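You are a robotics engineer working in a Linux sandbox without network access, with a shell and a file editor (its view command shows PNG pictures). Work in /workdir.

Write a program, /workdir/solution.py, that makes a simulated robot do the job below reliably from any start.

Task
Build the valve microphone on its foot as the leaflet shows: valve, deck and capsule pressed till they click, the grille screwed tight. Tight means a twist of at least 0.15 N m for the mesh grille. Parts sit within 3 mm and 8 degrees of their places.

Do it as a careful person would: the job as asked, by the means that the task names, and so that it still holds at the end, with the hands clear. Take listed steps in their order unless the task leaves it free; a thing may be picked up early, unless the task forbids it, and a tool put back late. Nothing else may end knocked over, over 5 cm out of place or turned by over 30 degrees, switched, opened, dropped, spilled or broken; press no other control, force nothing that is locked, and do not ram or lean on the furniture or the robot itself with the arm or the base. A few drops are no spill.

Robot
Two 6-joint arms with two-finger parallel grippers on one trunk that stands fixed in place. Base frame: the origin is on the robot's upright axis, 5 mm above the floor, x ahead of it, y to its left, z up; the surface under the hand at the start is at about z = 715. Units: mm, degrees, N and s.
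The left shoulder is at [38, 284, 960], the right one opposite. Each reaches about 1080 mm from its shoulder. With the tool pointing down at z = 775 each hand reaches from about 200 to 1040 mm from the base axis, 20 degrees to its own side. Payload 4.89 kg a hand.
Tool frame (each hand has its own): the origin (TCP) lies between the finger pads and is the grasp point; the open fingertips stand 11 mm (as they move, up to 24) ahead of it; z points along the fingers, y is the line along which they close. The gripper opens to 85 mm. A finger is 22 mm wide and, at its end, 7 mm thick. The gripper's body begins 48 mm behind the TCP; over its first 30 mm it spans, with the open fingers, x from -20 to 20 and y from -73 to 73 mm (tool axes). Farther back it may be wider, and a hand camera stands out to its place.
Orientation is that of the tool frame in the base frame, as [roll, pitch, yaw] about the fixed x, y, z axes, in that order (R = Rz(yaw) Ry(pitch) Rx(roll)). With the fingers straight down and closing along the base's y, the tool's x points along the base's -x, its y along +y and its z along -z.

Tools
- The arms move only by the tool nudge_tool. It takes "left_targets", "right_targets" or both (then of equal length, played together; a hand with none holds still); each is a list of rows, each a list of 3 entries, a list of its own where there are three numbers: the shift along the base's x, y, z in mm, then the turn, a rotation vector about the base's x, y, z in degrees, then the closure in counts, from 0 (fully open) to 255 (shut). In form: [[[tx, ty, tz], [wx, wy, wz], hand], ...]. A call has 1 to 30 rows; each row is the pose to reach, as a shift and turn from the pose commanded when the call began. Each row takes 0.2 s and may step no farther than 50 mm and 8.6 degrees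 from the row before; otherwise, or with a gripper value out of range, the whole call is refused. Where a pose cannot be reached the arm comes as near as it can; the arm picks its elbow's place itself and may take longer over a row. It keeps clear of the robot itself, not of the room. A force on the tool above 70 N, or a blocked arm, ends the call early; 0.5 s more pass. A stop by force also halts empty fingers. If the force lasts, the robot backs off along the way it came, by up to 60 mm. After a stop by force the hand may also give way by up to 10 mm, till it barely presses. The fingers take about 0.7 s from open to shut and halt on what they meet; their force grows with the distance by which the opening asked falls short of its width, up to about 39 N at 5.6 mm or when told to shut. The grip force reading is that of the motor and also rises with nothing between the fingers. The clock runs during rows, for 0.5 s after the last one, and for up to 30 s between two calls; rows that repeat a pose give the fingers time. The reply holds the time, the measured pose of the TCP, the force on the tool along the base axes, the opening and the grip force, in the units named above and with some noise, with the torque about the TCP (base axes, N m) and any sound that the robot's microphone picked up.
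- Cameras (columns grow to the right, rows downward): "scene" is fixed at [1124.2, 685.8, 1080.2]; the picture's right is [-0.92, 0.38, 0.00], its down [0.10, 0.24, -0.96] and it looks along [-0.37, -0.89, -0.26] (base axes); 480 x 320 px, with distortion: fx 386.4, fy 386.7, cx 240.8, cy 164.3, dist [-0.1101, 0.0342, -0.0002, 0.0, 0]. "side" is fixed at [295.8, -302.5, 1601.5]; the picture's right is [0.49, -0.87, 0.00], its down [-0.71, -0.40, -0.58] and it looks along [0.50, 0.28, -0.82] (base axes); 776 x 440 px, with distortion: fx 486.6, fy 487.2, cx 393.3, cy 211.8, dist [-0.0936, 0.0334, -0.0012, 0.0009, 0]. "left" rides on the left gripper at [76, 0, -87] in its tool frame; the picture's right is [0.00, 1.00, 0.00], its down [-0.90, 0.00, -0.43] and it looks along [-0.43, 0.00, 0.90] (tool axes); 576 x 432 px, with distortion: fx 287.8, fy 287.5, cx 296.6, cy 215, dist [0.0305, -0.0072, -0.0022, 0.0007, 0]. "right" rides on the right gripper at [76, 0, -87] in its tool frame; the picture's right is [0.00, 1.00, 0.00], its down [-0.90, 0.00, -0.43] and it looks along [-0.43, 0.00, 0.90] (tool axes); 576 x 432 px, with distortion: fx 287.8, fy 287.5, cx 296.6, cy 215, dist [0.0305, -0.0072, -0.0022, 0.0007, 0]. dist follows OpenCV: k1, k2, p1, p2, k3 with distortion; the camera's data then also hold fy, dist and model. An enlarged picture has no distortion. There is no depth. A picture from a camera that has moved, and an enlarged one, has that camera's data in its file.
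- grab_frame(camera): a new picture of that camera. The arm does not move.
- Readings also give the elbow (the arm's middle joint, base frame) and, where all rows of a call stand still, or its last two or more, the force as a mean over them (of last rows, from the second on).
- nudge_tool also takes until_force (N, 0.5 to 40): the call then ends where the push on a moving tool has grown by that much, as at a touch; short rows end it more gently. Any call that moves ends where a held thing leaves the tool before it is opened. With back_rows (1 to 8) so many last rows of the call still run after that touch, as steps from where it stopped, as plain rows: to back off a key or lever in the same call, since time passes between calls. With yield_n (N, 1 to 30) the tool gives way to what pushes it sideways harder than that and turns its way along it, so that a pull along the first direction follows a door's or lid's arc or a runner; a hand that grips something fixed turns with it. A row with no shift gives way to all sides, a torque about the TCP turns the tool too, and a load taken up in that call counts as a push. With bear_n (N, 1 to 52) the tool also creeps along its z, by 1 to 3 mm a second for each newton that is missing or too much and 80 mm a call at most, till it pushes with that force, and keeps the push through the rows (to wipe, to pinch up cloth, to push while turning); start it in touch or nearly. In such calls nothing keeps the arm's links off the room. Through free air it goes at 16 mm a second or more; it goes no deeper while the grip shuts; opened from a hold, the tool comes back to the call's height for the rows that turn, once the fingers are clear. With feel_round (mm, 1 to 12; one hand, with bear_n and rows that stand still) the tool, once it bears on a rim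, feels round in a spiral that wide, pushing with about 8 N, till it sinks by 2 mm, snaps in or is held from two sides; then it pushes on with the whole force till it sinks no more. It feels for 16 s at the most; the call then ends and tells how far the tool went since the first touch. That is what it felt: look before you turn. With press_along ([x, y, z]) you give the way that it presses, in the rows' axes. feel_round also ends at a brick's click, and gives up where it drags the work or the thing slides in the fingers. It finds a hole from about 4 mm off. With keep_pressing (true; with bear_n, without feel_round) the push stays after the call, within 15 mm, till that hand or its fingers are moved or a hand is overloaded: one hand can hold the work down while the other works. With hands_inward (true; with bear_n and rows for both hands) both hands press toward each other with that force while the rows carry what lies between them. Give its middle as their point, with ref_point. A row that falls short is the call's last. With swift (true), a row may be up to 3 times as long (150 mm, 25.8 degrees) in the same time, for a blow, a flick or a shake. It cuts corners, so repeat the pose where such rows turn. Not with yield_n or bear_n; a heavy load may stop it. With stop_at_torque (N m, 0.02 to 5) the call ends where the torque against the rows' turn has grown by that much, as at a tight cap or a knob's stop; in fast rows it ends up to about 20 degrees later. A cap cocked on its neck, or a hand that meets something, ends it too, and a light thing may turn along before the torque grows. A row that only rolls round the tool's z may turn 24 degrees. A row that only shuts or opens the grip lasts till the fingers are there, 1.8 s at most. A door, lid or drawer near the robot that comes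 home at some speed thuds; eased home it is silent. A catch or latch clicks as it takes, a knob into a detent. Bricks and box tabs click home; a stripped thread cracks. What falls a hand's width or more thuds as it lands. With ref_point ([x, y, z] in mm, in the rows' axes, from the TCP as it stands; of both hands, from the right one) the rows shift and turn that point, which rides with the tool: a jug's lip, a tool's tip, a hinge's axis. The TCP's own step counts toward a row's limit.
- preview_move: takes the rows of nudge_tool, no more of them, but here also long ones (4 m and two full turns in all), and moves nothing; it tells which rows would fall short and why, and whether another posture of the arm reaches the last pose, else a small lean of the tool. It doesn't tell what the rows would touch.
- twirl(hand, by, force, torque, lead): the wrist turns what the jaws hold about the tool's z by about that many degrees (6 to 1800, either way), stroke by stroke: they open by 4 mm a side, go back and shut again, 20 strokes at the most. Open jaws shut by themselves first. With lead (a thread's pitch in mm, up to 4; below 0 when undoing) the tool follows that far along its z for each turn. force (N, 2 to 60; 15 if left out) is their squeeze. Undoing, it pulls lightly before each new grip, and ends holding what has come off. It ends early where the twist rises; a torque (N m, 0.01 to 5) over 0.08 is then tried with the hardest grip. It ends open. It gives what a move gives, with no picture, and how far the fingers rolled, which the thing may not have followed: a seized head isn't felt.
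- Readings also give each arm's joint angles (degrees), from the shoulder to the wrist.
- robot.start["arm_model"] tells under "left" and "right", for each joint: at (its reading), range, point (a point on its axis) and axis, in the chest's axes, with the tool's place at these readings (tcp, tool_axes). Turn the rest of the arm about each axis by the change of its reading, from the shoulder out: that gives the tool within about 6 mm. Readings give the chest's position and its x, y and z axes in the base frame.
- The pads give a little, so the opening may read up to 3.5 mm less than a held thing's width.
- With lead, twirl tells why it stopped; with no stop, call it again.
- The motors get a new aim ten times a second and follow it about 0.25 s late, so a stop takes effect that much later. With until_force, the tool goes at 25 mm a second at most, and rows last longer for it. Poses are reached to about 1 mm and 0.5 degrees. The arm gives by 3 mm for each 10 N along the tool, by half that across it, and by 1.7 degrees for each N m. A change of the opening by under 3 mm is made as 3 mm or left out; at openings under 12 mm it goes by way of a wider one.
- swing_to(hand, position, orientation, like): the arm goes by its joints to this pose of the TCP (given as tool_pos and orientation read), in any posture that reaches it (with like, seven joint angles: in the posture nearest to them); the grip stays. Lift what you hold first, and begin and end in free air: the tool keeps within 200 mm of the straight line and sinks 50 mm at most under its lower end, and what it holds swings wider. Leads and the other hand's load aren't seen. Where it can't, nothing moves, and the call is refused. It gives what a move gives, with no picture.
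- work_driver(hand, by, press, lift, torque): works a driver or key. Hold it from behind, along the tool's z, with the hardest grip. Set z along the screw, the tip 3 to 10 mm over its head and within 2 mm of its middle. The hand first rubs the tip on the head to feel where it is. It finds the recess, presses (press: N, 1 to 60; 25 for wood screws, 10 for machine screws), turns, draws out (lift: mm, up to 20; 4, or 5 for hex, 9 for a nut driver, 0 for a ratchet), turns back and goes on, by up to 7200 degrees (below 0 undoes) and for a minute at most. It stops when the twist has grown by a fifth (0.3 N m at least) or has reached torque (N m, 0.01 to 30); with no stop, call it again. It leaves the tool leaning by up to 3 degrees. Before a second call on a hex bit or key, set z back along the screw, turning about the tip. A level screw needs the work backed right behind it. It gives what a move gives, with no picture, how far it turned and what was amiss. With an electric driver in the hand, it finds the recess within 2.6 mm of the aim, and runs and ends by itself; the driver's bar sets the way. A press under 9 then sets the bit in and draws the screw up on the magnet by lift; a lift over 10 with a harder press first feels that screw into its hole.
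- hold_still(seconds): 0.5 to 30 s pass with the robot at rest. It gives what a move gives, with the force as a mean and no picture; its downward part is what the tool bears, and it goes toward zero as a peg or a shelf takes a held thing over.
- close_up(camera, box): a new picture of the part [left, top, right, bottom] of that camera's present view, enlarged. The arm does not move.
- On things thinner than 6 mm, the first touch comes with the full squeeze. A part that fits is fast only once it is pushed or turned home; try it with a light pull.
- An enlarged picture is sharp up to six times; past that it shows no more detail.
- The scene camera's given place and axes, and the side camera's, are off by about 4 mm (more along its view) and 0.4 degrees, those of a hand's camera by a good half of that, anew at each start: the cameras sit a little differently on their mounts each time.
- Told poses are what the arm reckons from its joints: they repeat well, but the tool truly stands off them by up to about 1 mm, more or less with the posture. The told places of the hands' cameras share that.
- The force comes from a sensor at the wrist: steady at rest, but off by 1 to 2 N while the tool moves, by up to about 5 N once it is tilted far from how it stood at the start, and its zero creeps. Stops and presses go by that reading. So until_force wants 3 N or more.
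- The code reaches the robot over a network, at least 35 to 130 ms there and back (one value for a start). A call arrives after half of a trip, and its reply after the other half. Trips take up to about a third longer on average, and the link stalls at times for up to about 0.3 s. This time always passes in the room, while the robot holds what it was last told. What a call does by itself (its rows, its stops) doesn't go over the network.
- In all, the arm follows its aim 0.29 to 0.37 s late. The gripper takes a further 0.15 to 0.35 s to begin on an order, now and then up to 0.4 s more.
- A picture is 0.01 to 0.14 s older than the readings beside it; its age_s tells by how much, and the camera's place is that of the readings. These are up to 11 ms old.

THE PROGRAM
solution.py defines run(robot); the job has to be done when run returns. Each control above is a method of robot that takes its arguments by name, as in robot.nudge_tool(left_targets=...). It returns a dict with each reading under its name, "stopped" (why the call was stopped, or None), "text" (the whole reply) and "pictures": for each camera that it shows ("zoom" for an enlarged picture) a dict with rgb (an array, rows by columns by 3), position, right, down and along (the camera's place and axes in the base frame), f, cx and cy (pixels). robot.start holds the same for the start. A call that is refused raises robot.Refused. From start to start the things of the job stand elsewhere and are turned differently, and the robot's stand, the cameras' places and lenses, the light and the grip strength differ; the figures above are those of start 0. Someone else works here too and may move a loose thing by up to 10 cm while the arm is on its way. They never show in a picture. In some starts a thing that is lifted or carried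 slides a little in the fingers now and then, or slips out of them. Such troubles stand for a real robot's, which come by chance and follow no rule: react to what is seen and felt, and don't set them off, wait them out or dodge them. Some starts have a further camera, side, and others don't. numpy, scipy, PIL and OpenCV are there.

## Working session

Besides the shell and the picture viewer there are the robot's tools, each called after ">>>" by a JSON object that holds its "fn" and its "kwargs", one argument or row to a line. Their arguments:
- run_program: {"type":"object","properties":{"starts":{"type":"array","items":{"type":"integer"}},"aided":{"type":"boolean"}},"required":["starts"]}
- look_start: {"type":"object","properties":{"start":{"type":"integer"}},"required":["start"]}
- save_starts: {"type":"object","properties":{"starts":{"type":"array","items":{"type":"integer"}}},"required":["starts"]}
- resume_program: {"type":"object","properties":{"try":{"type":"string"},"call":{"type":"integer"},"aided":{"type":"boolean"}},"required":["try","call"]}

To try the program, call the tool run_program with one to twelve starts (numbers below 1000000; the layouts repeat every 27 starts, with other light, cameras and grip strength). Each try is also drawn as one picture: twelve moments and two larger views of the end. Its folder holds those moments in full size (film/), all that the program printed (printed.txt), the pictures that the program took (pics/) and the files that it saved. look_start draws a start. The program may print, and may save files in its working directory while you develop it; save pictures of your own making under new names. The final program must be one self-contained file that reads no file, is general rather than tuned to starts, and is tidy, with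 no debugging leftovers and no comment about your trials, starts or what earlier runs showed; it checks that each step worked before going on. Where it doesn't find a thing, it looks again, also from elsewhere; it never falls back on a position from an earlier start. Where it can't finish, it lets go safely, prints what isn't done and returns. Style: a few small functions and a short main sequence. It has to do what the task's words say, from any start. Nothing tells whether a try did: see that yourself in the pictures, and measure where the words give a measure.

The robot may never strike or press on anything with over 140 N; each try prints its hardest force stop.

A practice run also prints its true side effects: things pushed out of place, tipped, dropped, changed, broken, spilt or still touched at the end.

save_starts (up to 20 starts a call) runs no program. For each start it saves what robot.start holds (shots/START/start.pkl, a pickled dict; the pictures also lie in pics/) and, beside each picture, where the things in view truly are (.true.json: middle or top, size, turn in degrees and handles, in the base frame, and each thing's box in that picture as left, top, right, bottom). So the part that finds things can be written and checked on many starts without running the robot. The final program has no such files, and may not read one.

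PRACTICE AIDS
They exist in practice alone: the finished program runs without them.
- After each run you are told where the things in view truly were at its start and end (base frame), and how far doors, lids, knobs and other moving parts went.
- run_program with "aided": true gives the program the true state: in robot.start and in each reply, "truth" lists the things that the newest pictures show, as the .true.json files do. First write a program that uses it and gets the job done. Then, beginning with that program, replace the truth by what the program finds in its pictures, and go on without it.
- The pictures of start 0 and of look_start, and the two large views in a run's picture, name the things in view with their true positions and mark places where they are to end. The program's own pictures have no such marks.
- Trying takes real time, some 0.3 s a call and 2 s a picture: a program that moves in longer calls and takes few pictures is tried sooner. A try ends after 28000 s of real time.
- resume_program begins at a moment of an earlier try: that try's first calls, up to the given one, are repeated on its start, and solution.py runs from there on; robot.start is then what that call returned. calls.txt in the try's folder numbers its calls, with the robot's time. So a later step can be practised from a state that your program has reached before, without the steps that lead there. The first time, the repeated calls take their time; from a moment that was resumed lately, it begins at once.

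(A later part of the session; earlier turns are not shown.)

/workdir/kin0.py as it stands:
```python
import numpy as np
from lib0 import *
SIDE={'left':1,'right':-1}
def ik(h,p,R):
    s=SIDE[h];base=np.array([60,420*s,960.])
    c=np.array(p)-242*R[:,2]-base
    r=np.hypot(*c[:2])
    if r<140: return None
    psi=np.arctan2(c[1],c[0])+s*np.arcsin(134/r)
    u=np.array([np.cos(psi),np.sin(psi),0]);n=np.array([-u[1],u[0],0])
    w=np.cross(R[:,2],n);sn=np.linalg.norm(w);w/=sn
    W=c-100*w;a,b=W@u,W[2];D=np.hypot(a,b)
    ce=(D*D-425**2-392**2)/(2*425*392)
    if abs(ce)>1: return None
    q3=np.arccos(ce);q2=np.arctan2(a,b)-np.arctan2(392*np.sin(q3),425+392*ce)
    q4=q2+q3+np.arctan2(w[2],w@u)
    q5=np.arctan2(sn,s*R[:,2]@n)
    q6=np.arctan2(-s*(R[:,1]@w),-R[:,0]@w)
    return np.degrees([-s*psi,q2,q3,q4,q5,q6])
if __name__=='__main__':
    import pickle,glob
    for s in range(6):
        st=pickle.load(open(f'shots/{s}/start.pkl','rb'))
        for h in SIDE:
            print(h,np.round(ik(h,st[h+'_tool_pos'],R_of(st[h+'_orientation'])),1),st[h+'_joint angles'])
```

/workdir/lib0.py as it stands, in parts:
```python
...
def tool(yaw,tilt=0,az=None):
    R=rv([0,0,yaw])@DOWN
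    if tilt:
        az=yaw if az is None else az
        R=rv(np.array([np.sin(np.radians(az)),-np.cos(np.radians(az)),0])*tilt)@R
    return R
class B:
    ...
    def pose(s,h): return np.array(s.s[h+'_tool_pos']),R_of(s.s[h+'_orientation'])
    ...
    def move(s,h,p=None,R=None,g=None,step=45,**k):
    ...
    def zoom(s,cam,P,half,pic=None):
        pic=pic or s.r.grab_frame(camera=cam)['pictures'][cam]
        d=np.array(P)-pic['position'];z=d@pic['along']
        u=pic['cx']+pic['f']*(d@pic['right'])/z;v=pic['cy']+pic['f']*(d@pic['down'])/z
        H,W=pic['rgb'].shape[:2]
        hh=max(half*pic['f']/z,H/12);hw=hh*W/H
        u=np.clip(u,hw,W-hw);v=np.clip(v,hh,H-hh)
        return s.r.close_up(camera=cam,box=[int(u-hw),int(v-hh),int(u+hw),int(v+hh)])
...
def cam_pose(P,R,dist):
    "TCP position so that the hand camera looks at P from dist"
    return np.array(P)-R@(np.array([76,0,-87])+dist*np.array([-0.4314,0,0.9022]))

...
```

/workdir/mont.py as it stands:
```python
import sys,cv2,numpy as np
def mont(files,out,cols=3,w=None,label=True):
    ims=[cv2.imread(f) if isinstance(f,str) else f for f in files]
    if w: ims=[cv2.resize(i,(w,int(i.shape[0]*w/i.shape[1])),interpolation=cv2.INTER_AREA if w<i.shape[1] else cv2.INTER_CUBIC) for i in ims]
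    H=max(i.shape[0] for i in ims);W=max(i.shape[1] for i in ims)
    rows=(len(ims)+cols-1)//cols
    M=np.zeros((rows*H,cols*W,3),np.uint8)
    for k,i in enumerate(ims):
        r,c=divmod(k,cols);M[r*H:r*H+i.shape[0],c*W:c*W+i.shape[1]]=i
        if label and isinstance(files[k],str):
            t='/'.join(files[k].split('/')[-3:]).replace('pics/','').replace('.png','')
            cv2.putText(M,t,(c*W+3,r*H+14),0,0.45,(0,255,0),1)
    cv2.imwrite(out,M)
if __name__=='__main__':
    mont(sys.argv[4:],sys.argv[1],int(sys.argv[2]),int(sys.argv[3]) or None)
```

View /workdir/v/a.png

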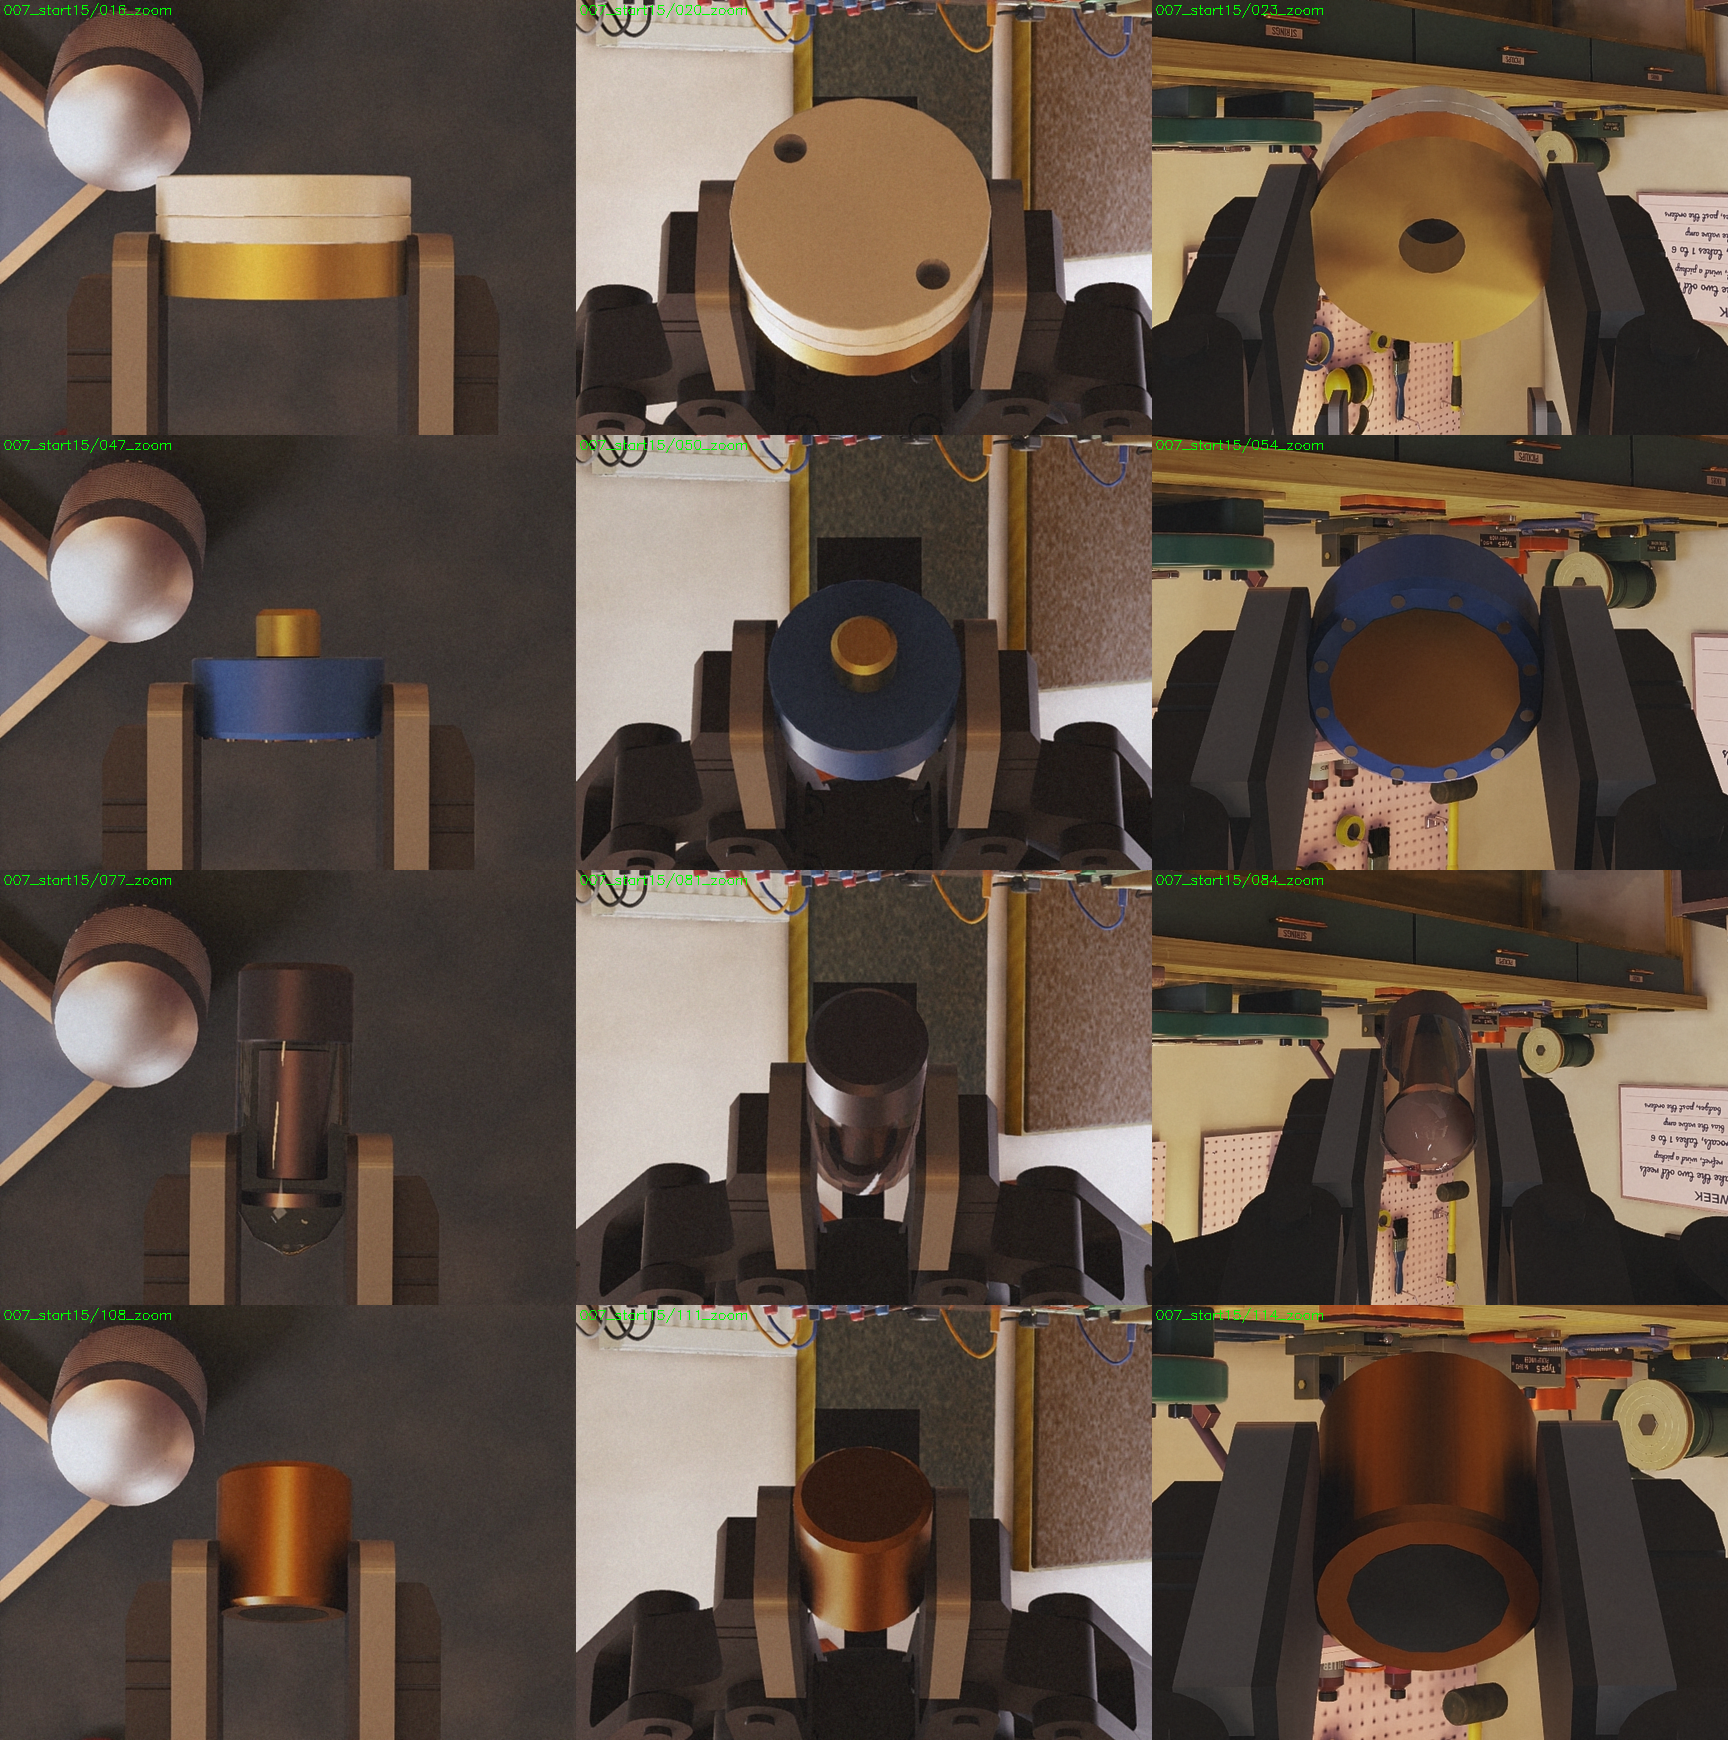

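View /workdir/v/b.png

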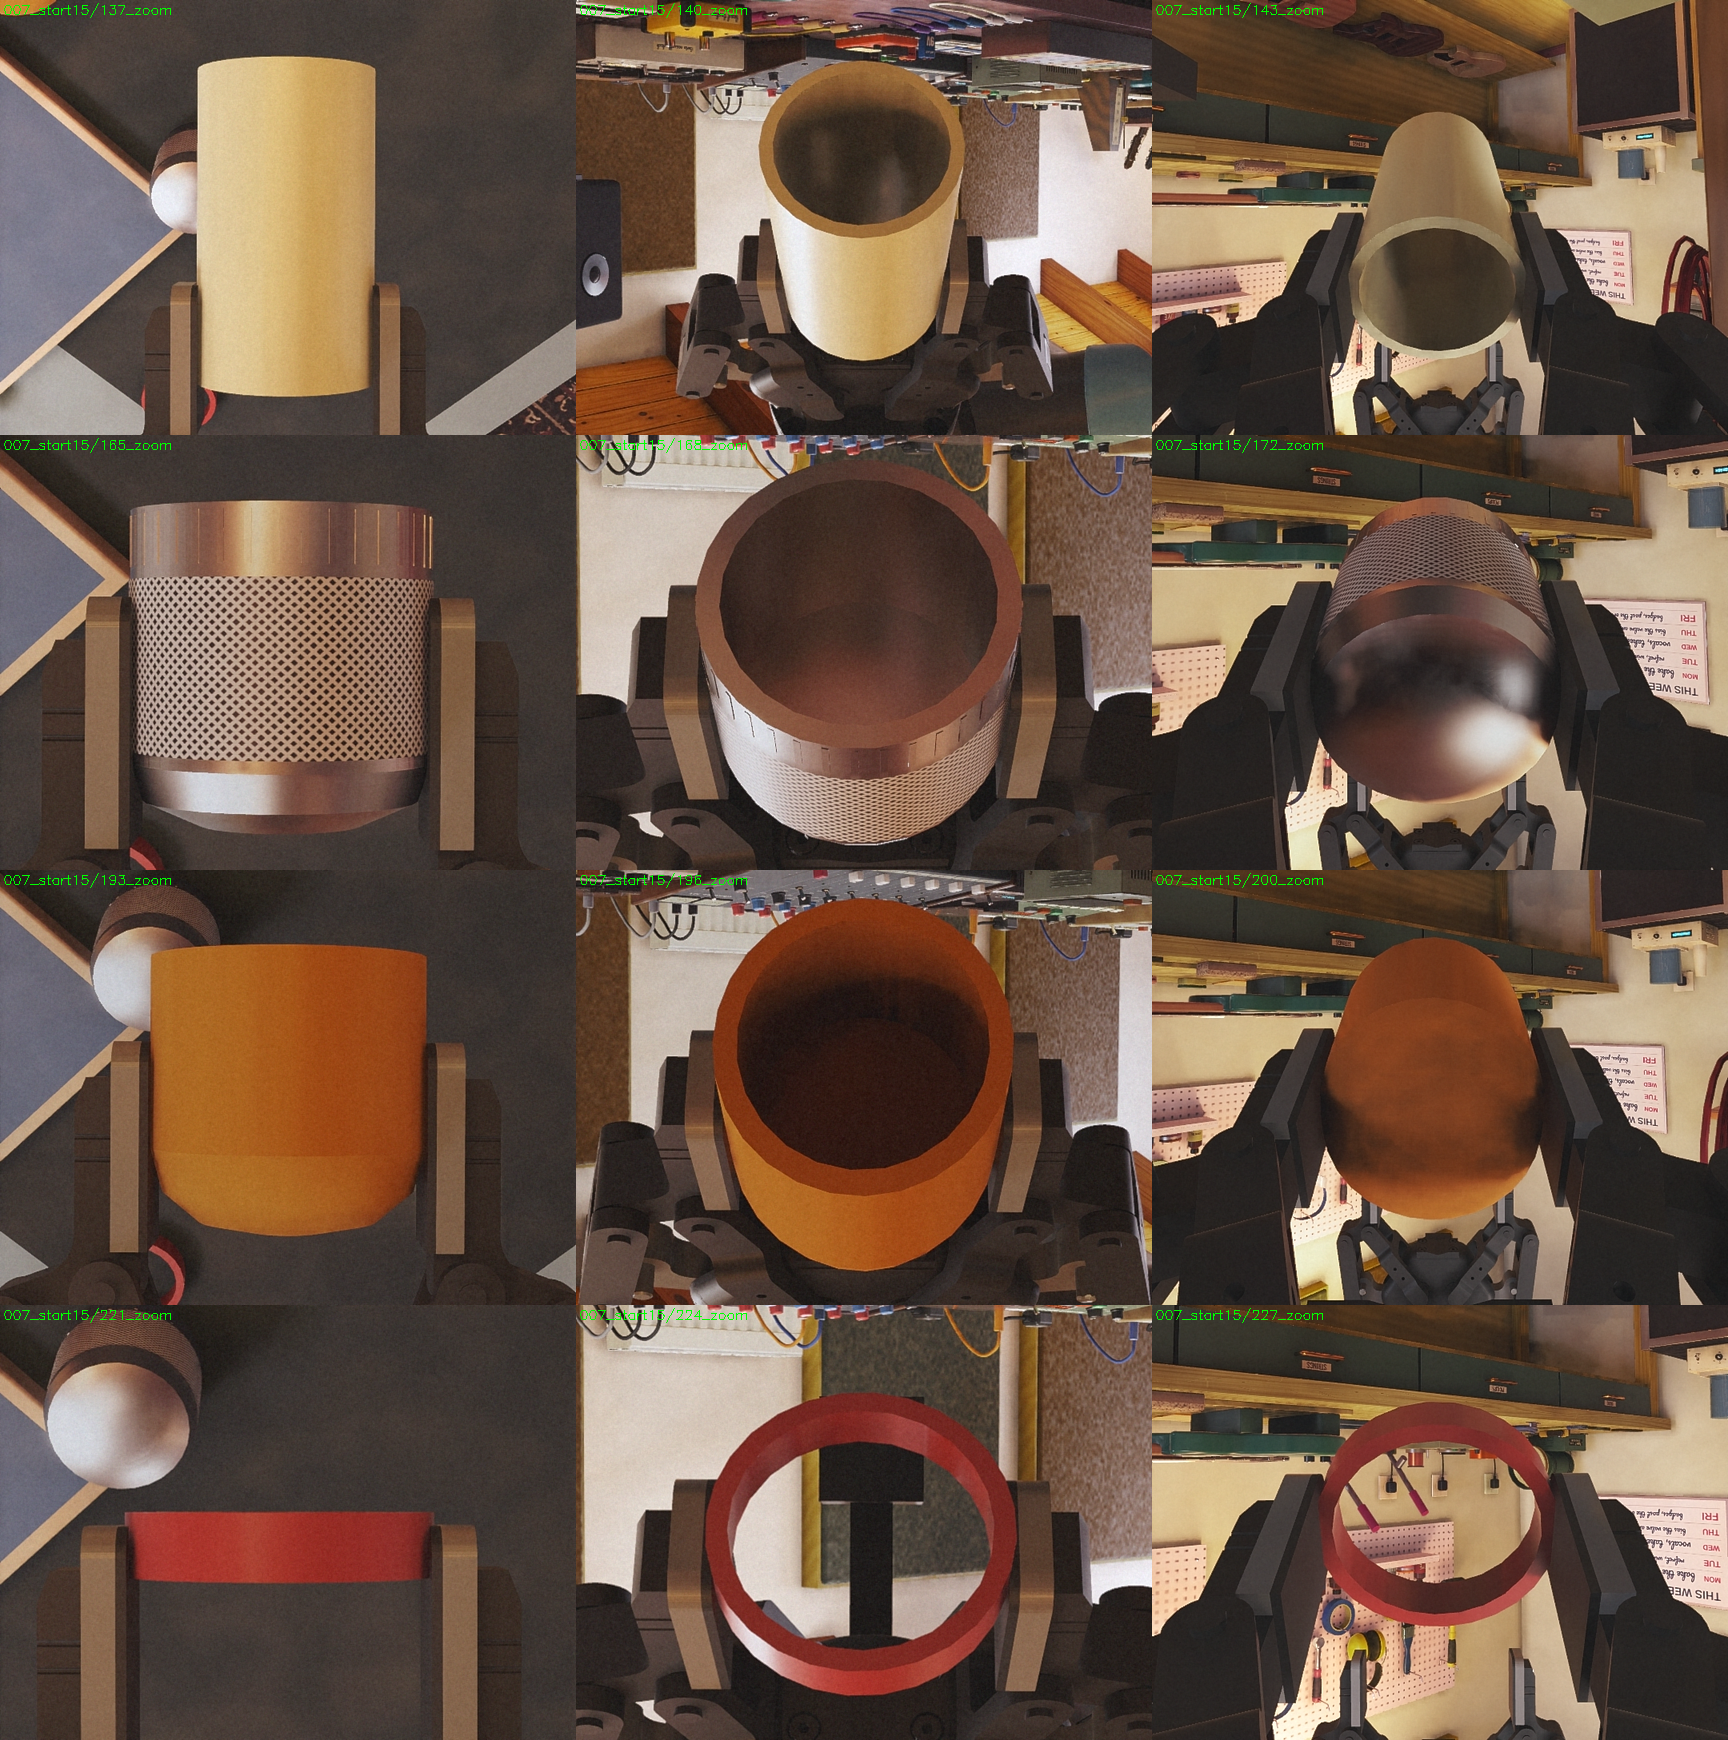

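```bash
cd /workdir
cat > solution.py <<'EOF'
import sys,os,time,pickle
sys.path.insert(0,'/workdir')
from kin0 import *
def run(robot):
    b=B(robot);out=[]
    def fingers(h,tag):
        p,R=b.pose(h);pic=robot.grab_frame(camera=h)['pictures'][h]
        for sg in(-1,1):
            r=b.zoom(h,p+R@[0,46*sg,-8],27,pic)
            out.append(dict(what='pad',hand=h,side=sg,pose=(p,R),w=b.s[h+'_width'],pic=r['pictures']['zoom']))
    fingers('left','');fingers('right','')
    T={t['name'].split()[-1]:t for t in robot.start['truth']}
    T.update({t['name'].split()[-1]:t for t in robot.grab_frame(camera='left')['truth']})
    b.move('right',b.pose('right')[0]+[-150,-100,30])
    v=T['valve'];a=np.radians(v['yaw']);F=np.array(v['centre'])+108*np.array([np.cos(a),np.sin(a),0]);F[2]=v['foot_top_z'][0]
    T['foot']=dict(name='foot',centre=F+[0,0,65],size=[120,120,130],yaw=v['yaw'],foot_top_z=[F[2],F[2]+130])
    for yaw,tl,D in [(-10,0,330),(-70,0,330),(50,0,330),(110,0,330),(-10,25,300),(-60,35,300),(30,35,300),(-10,0,420)]:
        R=tool(yaw,tl);p=cam_pose(F+[0,0,60],R,D)
        if ik('left',p,R) is None: print('skip',yaw,tl);continue
        b.move('left',p,R);b.move('left',p,R)
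        pic=robot.grab_frame(camera='left')['pictures']['left']
        jobs=[('foot',F+[0,0,50],80),('foot',F+[0,0,50],30),('foot',F+[0,0,125],30)]+[(n,T[n]['centre'],max(T[n]['size'])*.75) for n in('can','card','valve','deck','capsule','ring','tube','grille','windscreen')]
        for n,P,half in jobs:
            d=np.array(P)-pic['position'];z=d@pic['along']
            if z<50 or abs(d@pic['right']/z)>.85 or not -.65<d@pic['down']/z<.3: continue
            r=b.zoom('left',P,half,pic)
            out.append(dict(what=n,hand='left',pose=b.pose('left'),pic=r['pictures']['zoom']))
    fingers('left','')
    pickle.dump((T,out),open('out.pkl','wb'))
EOF
```

```text
(no output)
```

>>> {"fn": "run_program", "kwargs": {
  "starts": [2,7,15],
  "aided": true
}}

```text
start 2: the program ran to its end; ended at 34 s after 118 calls; force stops 0; side effects: none; picture: runs/008_start2/film.png
truly, at the start (base frame, mm): transformer can middle [950.0, 403.0, 727.0], turned 88.0 degrees; round circuit card middle [825.0, 444.0, 731.0], turned 58.0 degrees; trim ring middle [659.0, 118.0, 733.0], turned 88.0 degrees; body tube middle [797.0, -22.0, 757.0], turned -81.0 degrees; foam windscreen middle [869.0, 133.0, 754.0], turned -94.0 degrees; miniature valve middle [773.0, 329.0, 750.0], turned -94.0 degrees; capsule deck middle [636.0, 278.0, 725.0], turned -41.0 degrees; microphone capsule middle [954.0, 306.0, 726.0], turned -149.0 degrees; mesh grille middle [713.0, -22.0, 741.0], turned -88.0 degrees; microphone foot middle [767.0, 225.0, 792.0], turned -94.0 degrees; capsule holder middle [876.0, 323.0, 734.0], turned -94.0 degrees; microphone job board middle [792.0, 223.0, 723.0], turned -94.0 degrees
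truly, at the end (base frame, mm): transformer can middle [950.0, 403.0, 727.0], turned 88.0 degrees; round circuit card middle [825.0, 444.0, 731.0], turned 58.0 degrees; trim ring middle [659.0, 118.0, 733.0], turned 88.0 degrees; body tube middle [797.0, -22.0, 757.0], turned -81.0 degrees; foam windscreen middle [869.0, 133.0, 754.0], turned -94.0 degrees; miniature valve middle [773.0, 329.0, 750.0], turned -94.0 degrees; capsule deck middle [636.0, 278.0, 725.0], turned -41.0 degrees; microphone capsule middle [954.0, 306.0, 726.0], turned -149.0 degrees; mesh grille middle [713.0, -22.0, 741.0], turned -88.0 degrees; microphone foot middle [767.0, 225.0, 792.0], turned -94.0 degrees; microphone job board middle [792.0, 223.0, 723.0], turned -94.0 degrees; capsule holder middle [876.0, 323.0, 734.0], turned -94.0 degrees

start 7: the program ran to its end; ended at 40 s after 119 calls; force stops 0; side effects: none; picture: runs/008_start7/film.png
truly, at the start (base frame, mm): transformer can middle [757.0, 416.0, 731.0], turned -156.0 degrees; round circuit card middle [937.0, 546.0, 727.0], turned -47.0 degrees; trim ring middle [639.0, 235.0, 734.0], turned 94.0 degrees; body tube middle [766.0, 122.0, 774.0], turned 159.0 degrees; foam windscreen middle [856.0, 158.0, 758.0], turned -132.0 degrees; miniature valve middle [901.0, 371.0, 755.0], turned -132.0 degrees; capsule deck middle [1038.0, 304.0, 741.0], turned 82.0 degrees; microphone capsule middle [950.0, 129.0, 729.0], turned -111.0 degrees; mesh grille middle [654.0, 98.0, 745.0], turned 176.0 degrees; yellow duster middle [753.0, -67.0, 737.0], its own corners [[692.0, -138.0, 720.0], [750.0, -50.0, 720.0], [867.0, -40.0, 720.0], [748.0, -171.0, 720.0]], 30% lying open; coiled lead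 middle [864.0, -258.0, 1130.0], turned -42.0 degrees
truly, at the end (base frame, mm): transformer can middle [757.0, 416.0, 731.0], turned -156.0 degrees; round circuit card middle [937.0, 546.0, 727.0], turned -47.0 degrees; trim ring middle [639.0, 235.0, 734.0], turned 94.0 degrees; body tube middle [766.0, 122.0, 774.0], turned 159.0 degrees; foam windscreen middle [856.0, 158.0, 758.0], turned -132.0 degrees; miniature valve middle [901.0, 371.0, 755.0], turned -132.0 degrees; capsule deck middle [1038.0, 304.0, 741.0], turned 82.0 degrees; microphone capsule middle [950.0, 129.0, 729.0], turned -111.0 degrees; mesh grille middle [654.0, 98.0, 745.0], turned 176.0 degrees; microphone foot middle [831.0, 293.0, 800.0], turned -132.0 degrees; microphone job board middle [851.0, 276.0, 726.0], turned -132.0 degrees; capsule holder middle [978.0, 302.0, 737.0], turned -132.0 degrees; yellow duster middle [753.0, -67.0, 737.0], its own corners [[692.0, -138.0, 720.0], [750.0, -50.0, 720.0], [867.0, -40.0, 720.0], [748.0, -171.0, 720.0]], 30% lying open

start 15: the program ran to its end; ended at 39 s after 118 calls; force stops 0; side effects: none; picture: runs/008_start15/film.png
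truly, at the start (base frame, mm): transformer can middle [958.0, 145.0, 733.0], turned -88.0 degrees; round circuit card middle [1062.0, 258.0, 729.0], turned -164.0 degrees; trim ring middle [630.0, 281.0, 716.0], turned -57.0 degrees; body tube middle [808.0, 107.0, 763.0], turned -23.0 degrees; foam windscreen middle [690.0, -8.0, 736.0], turned -140.0 degrees; miniature valve middle [913.0, 306.0, 744.0], turned -135.0 degrees; capsule deck middle [785.0, 369.0, 720.0], turned 124.0 degrees; microphone capsule middle [770.0, 296.0, 732.0], turned 34.0 degrees; mesh grille middle [610.0, 114.0, 736.0], turned 61.0 degrees; yellow duster middle [735.0, -125.0, 729.0], its own corners [[669.0, -191.0, 712.0], [733.0, -107.0, 712.0], [850.0, -105.0, 712.0], [723.0, -228.0, 712.0]], 30% lying open; coiled lead middle [832.0, -322.0, 1121.0], turned -45.0 degrees
truly, at the end (base frame, mm): transformer can middle [958.0, 145.0, 733.0], turned -88.0 degrees; round circuit card middle [1062.0, 258.0, 729.0], turned -164.0 degrees; trim ring middle [630.0, 281.0, 716.0], turned -57.0 degrees; body tube middle [808.0, 107.0, 763.0], turned -23.0 degrees; foam windscreen middle [690.0, -8.0, 736.0], turned -140.0 degrees; miniature valve middle [913.0, 306.0, 744.0], turned -135.0 degrees; capsule deck middle [785.0, 369.0, 720.0], turned 124.0 degrees; microphone capsule middle [770.0, 296.0, 732.0], turned 34.0 degrees; mesh grille middle [610.0, 114.0, 736.0], turned 61.0 degrees; microphone foot middle [836.0, 230.0, 787.0], turned -135.0 degrees; microphone job board middle [854.0, 212.0, 717.0], turned -135.0 degrees; capsule holder middle [986.0, 233.0, 728.0], turned -135.0 degrees
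```

```bash
cd /workdir; ls -ld --time-style=full-iso runs/0{08,09,10}*/{solution.py,out.pkl}
```

```text
-rw-r--r-- 1 agent agent 66949238 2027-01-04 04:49:12.505629778 +0000 runs/008_start15/out.pkl
-rw-r--r-- 1 agent agent     1813 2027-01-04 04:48:08.801255868 +0000 runs/008_start15/solution.py
-rw-r--r-- 1 agent agent 66949008 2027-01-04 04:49:18.325630056 +0000 runs/008_start2/out.pkl
-rw-r--r-- 1 agent agent     1813 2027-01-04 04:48:15.198710791 +0000 runs/008_start2/solution.py
-rw-r--r-- 1 agent agent 67701457 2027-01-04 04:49:23.505630303 +0000 runs/008_start7/out.pkl
-rw-r--r-- 1 agent agent     1813 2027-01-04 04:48:15.799212435 +0000 runs/008_start7/solution.pyls: cannot access 'runs/009*/solution.py': No such file or directory
ls: cannot access 'runs/009*/out.pkl': No such file or directory
ls: cannot access 'runs/010*/solution.py': No such file or directory
ls: cannot access 'runs/010*/out.pkl': No such file or directory
```

```bash
cd /workdir && df -h /workdir | tail -1; python3 - <<'EOF'
import pickle,numpy as np
from mont import mont
ims=[]
T,o=pickle.load(open('runs/008_start15/out.pkl','rb'))
f=[x for x in o if x['what']=='foot']
ims=[f[i]['pic']['rgb'][...,::-1] for i in (15,16,17,18,19,20,6,7,8)]
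mont(ims,'v/a.png',3)
ims=[]
for s in (2,7,15):
    T,o=pickle.load(open(f'runs/008_start{s}/out.pkl','rb'))
    ims+=[x['pic']['rgb'][...,::-1] for x in o if x['what']=='pad'][:4]
mont(ims,'v/b.png',4,400)
EOF
```

```text
/dev/vda        252G  2.0G   80G   3% /
```

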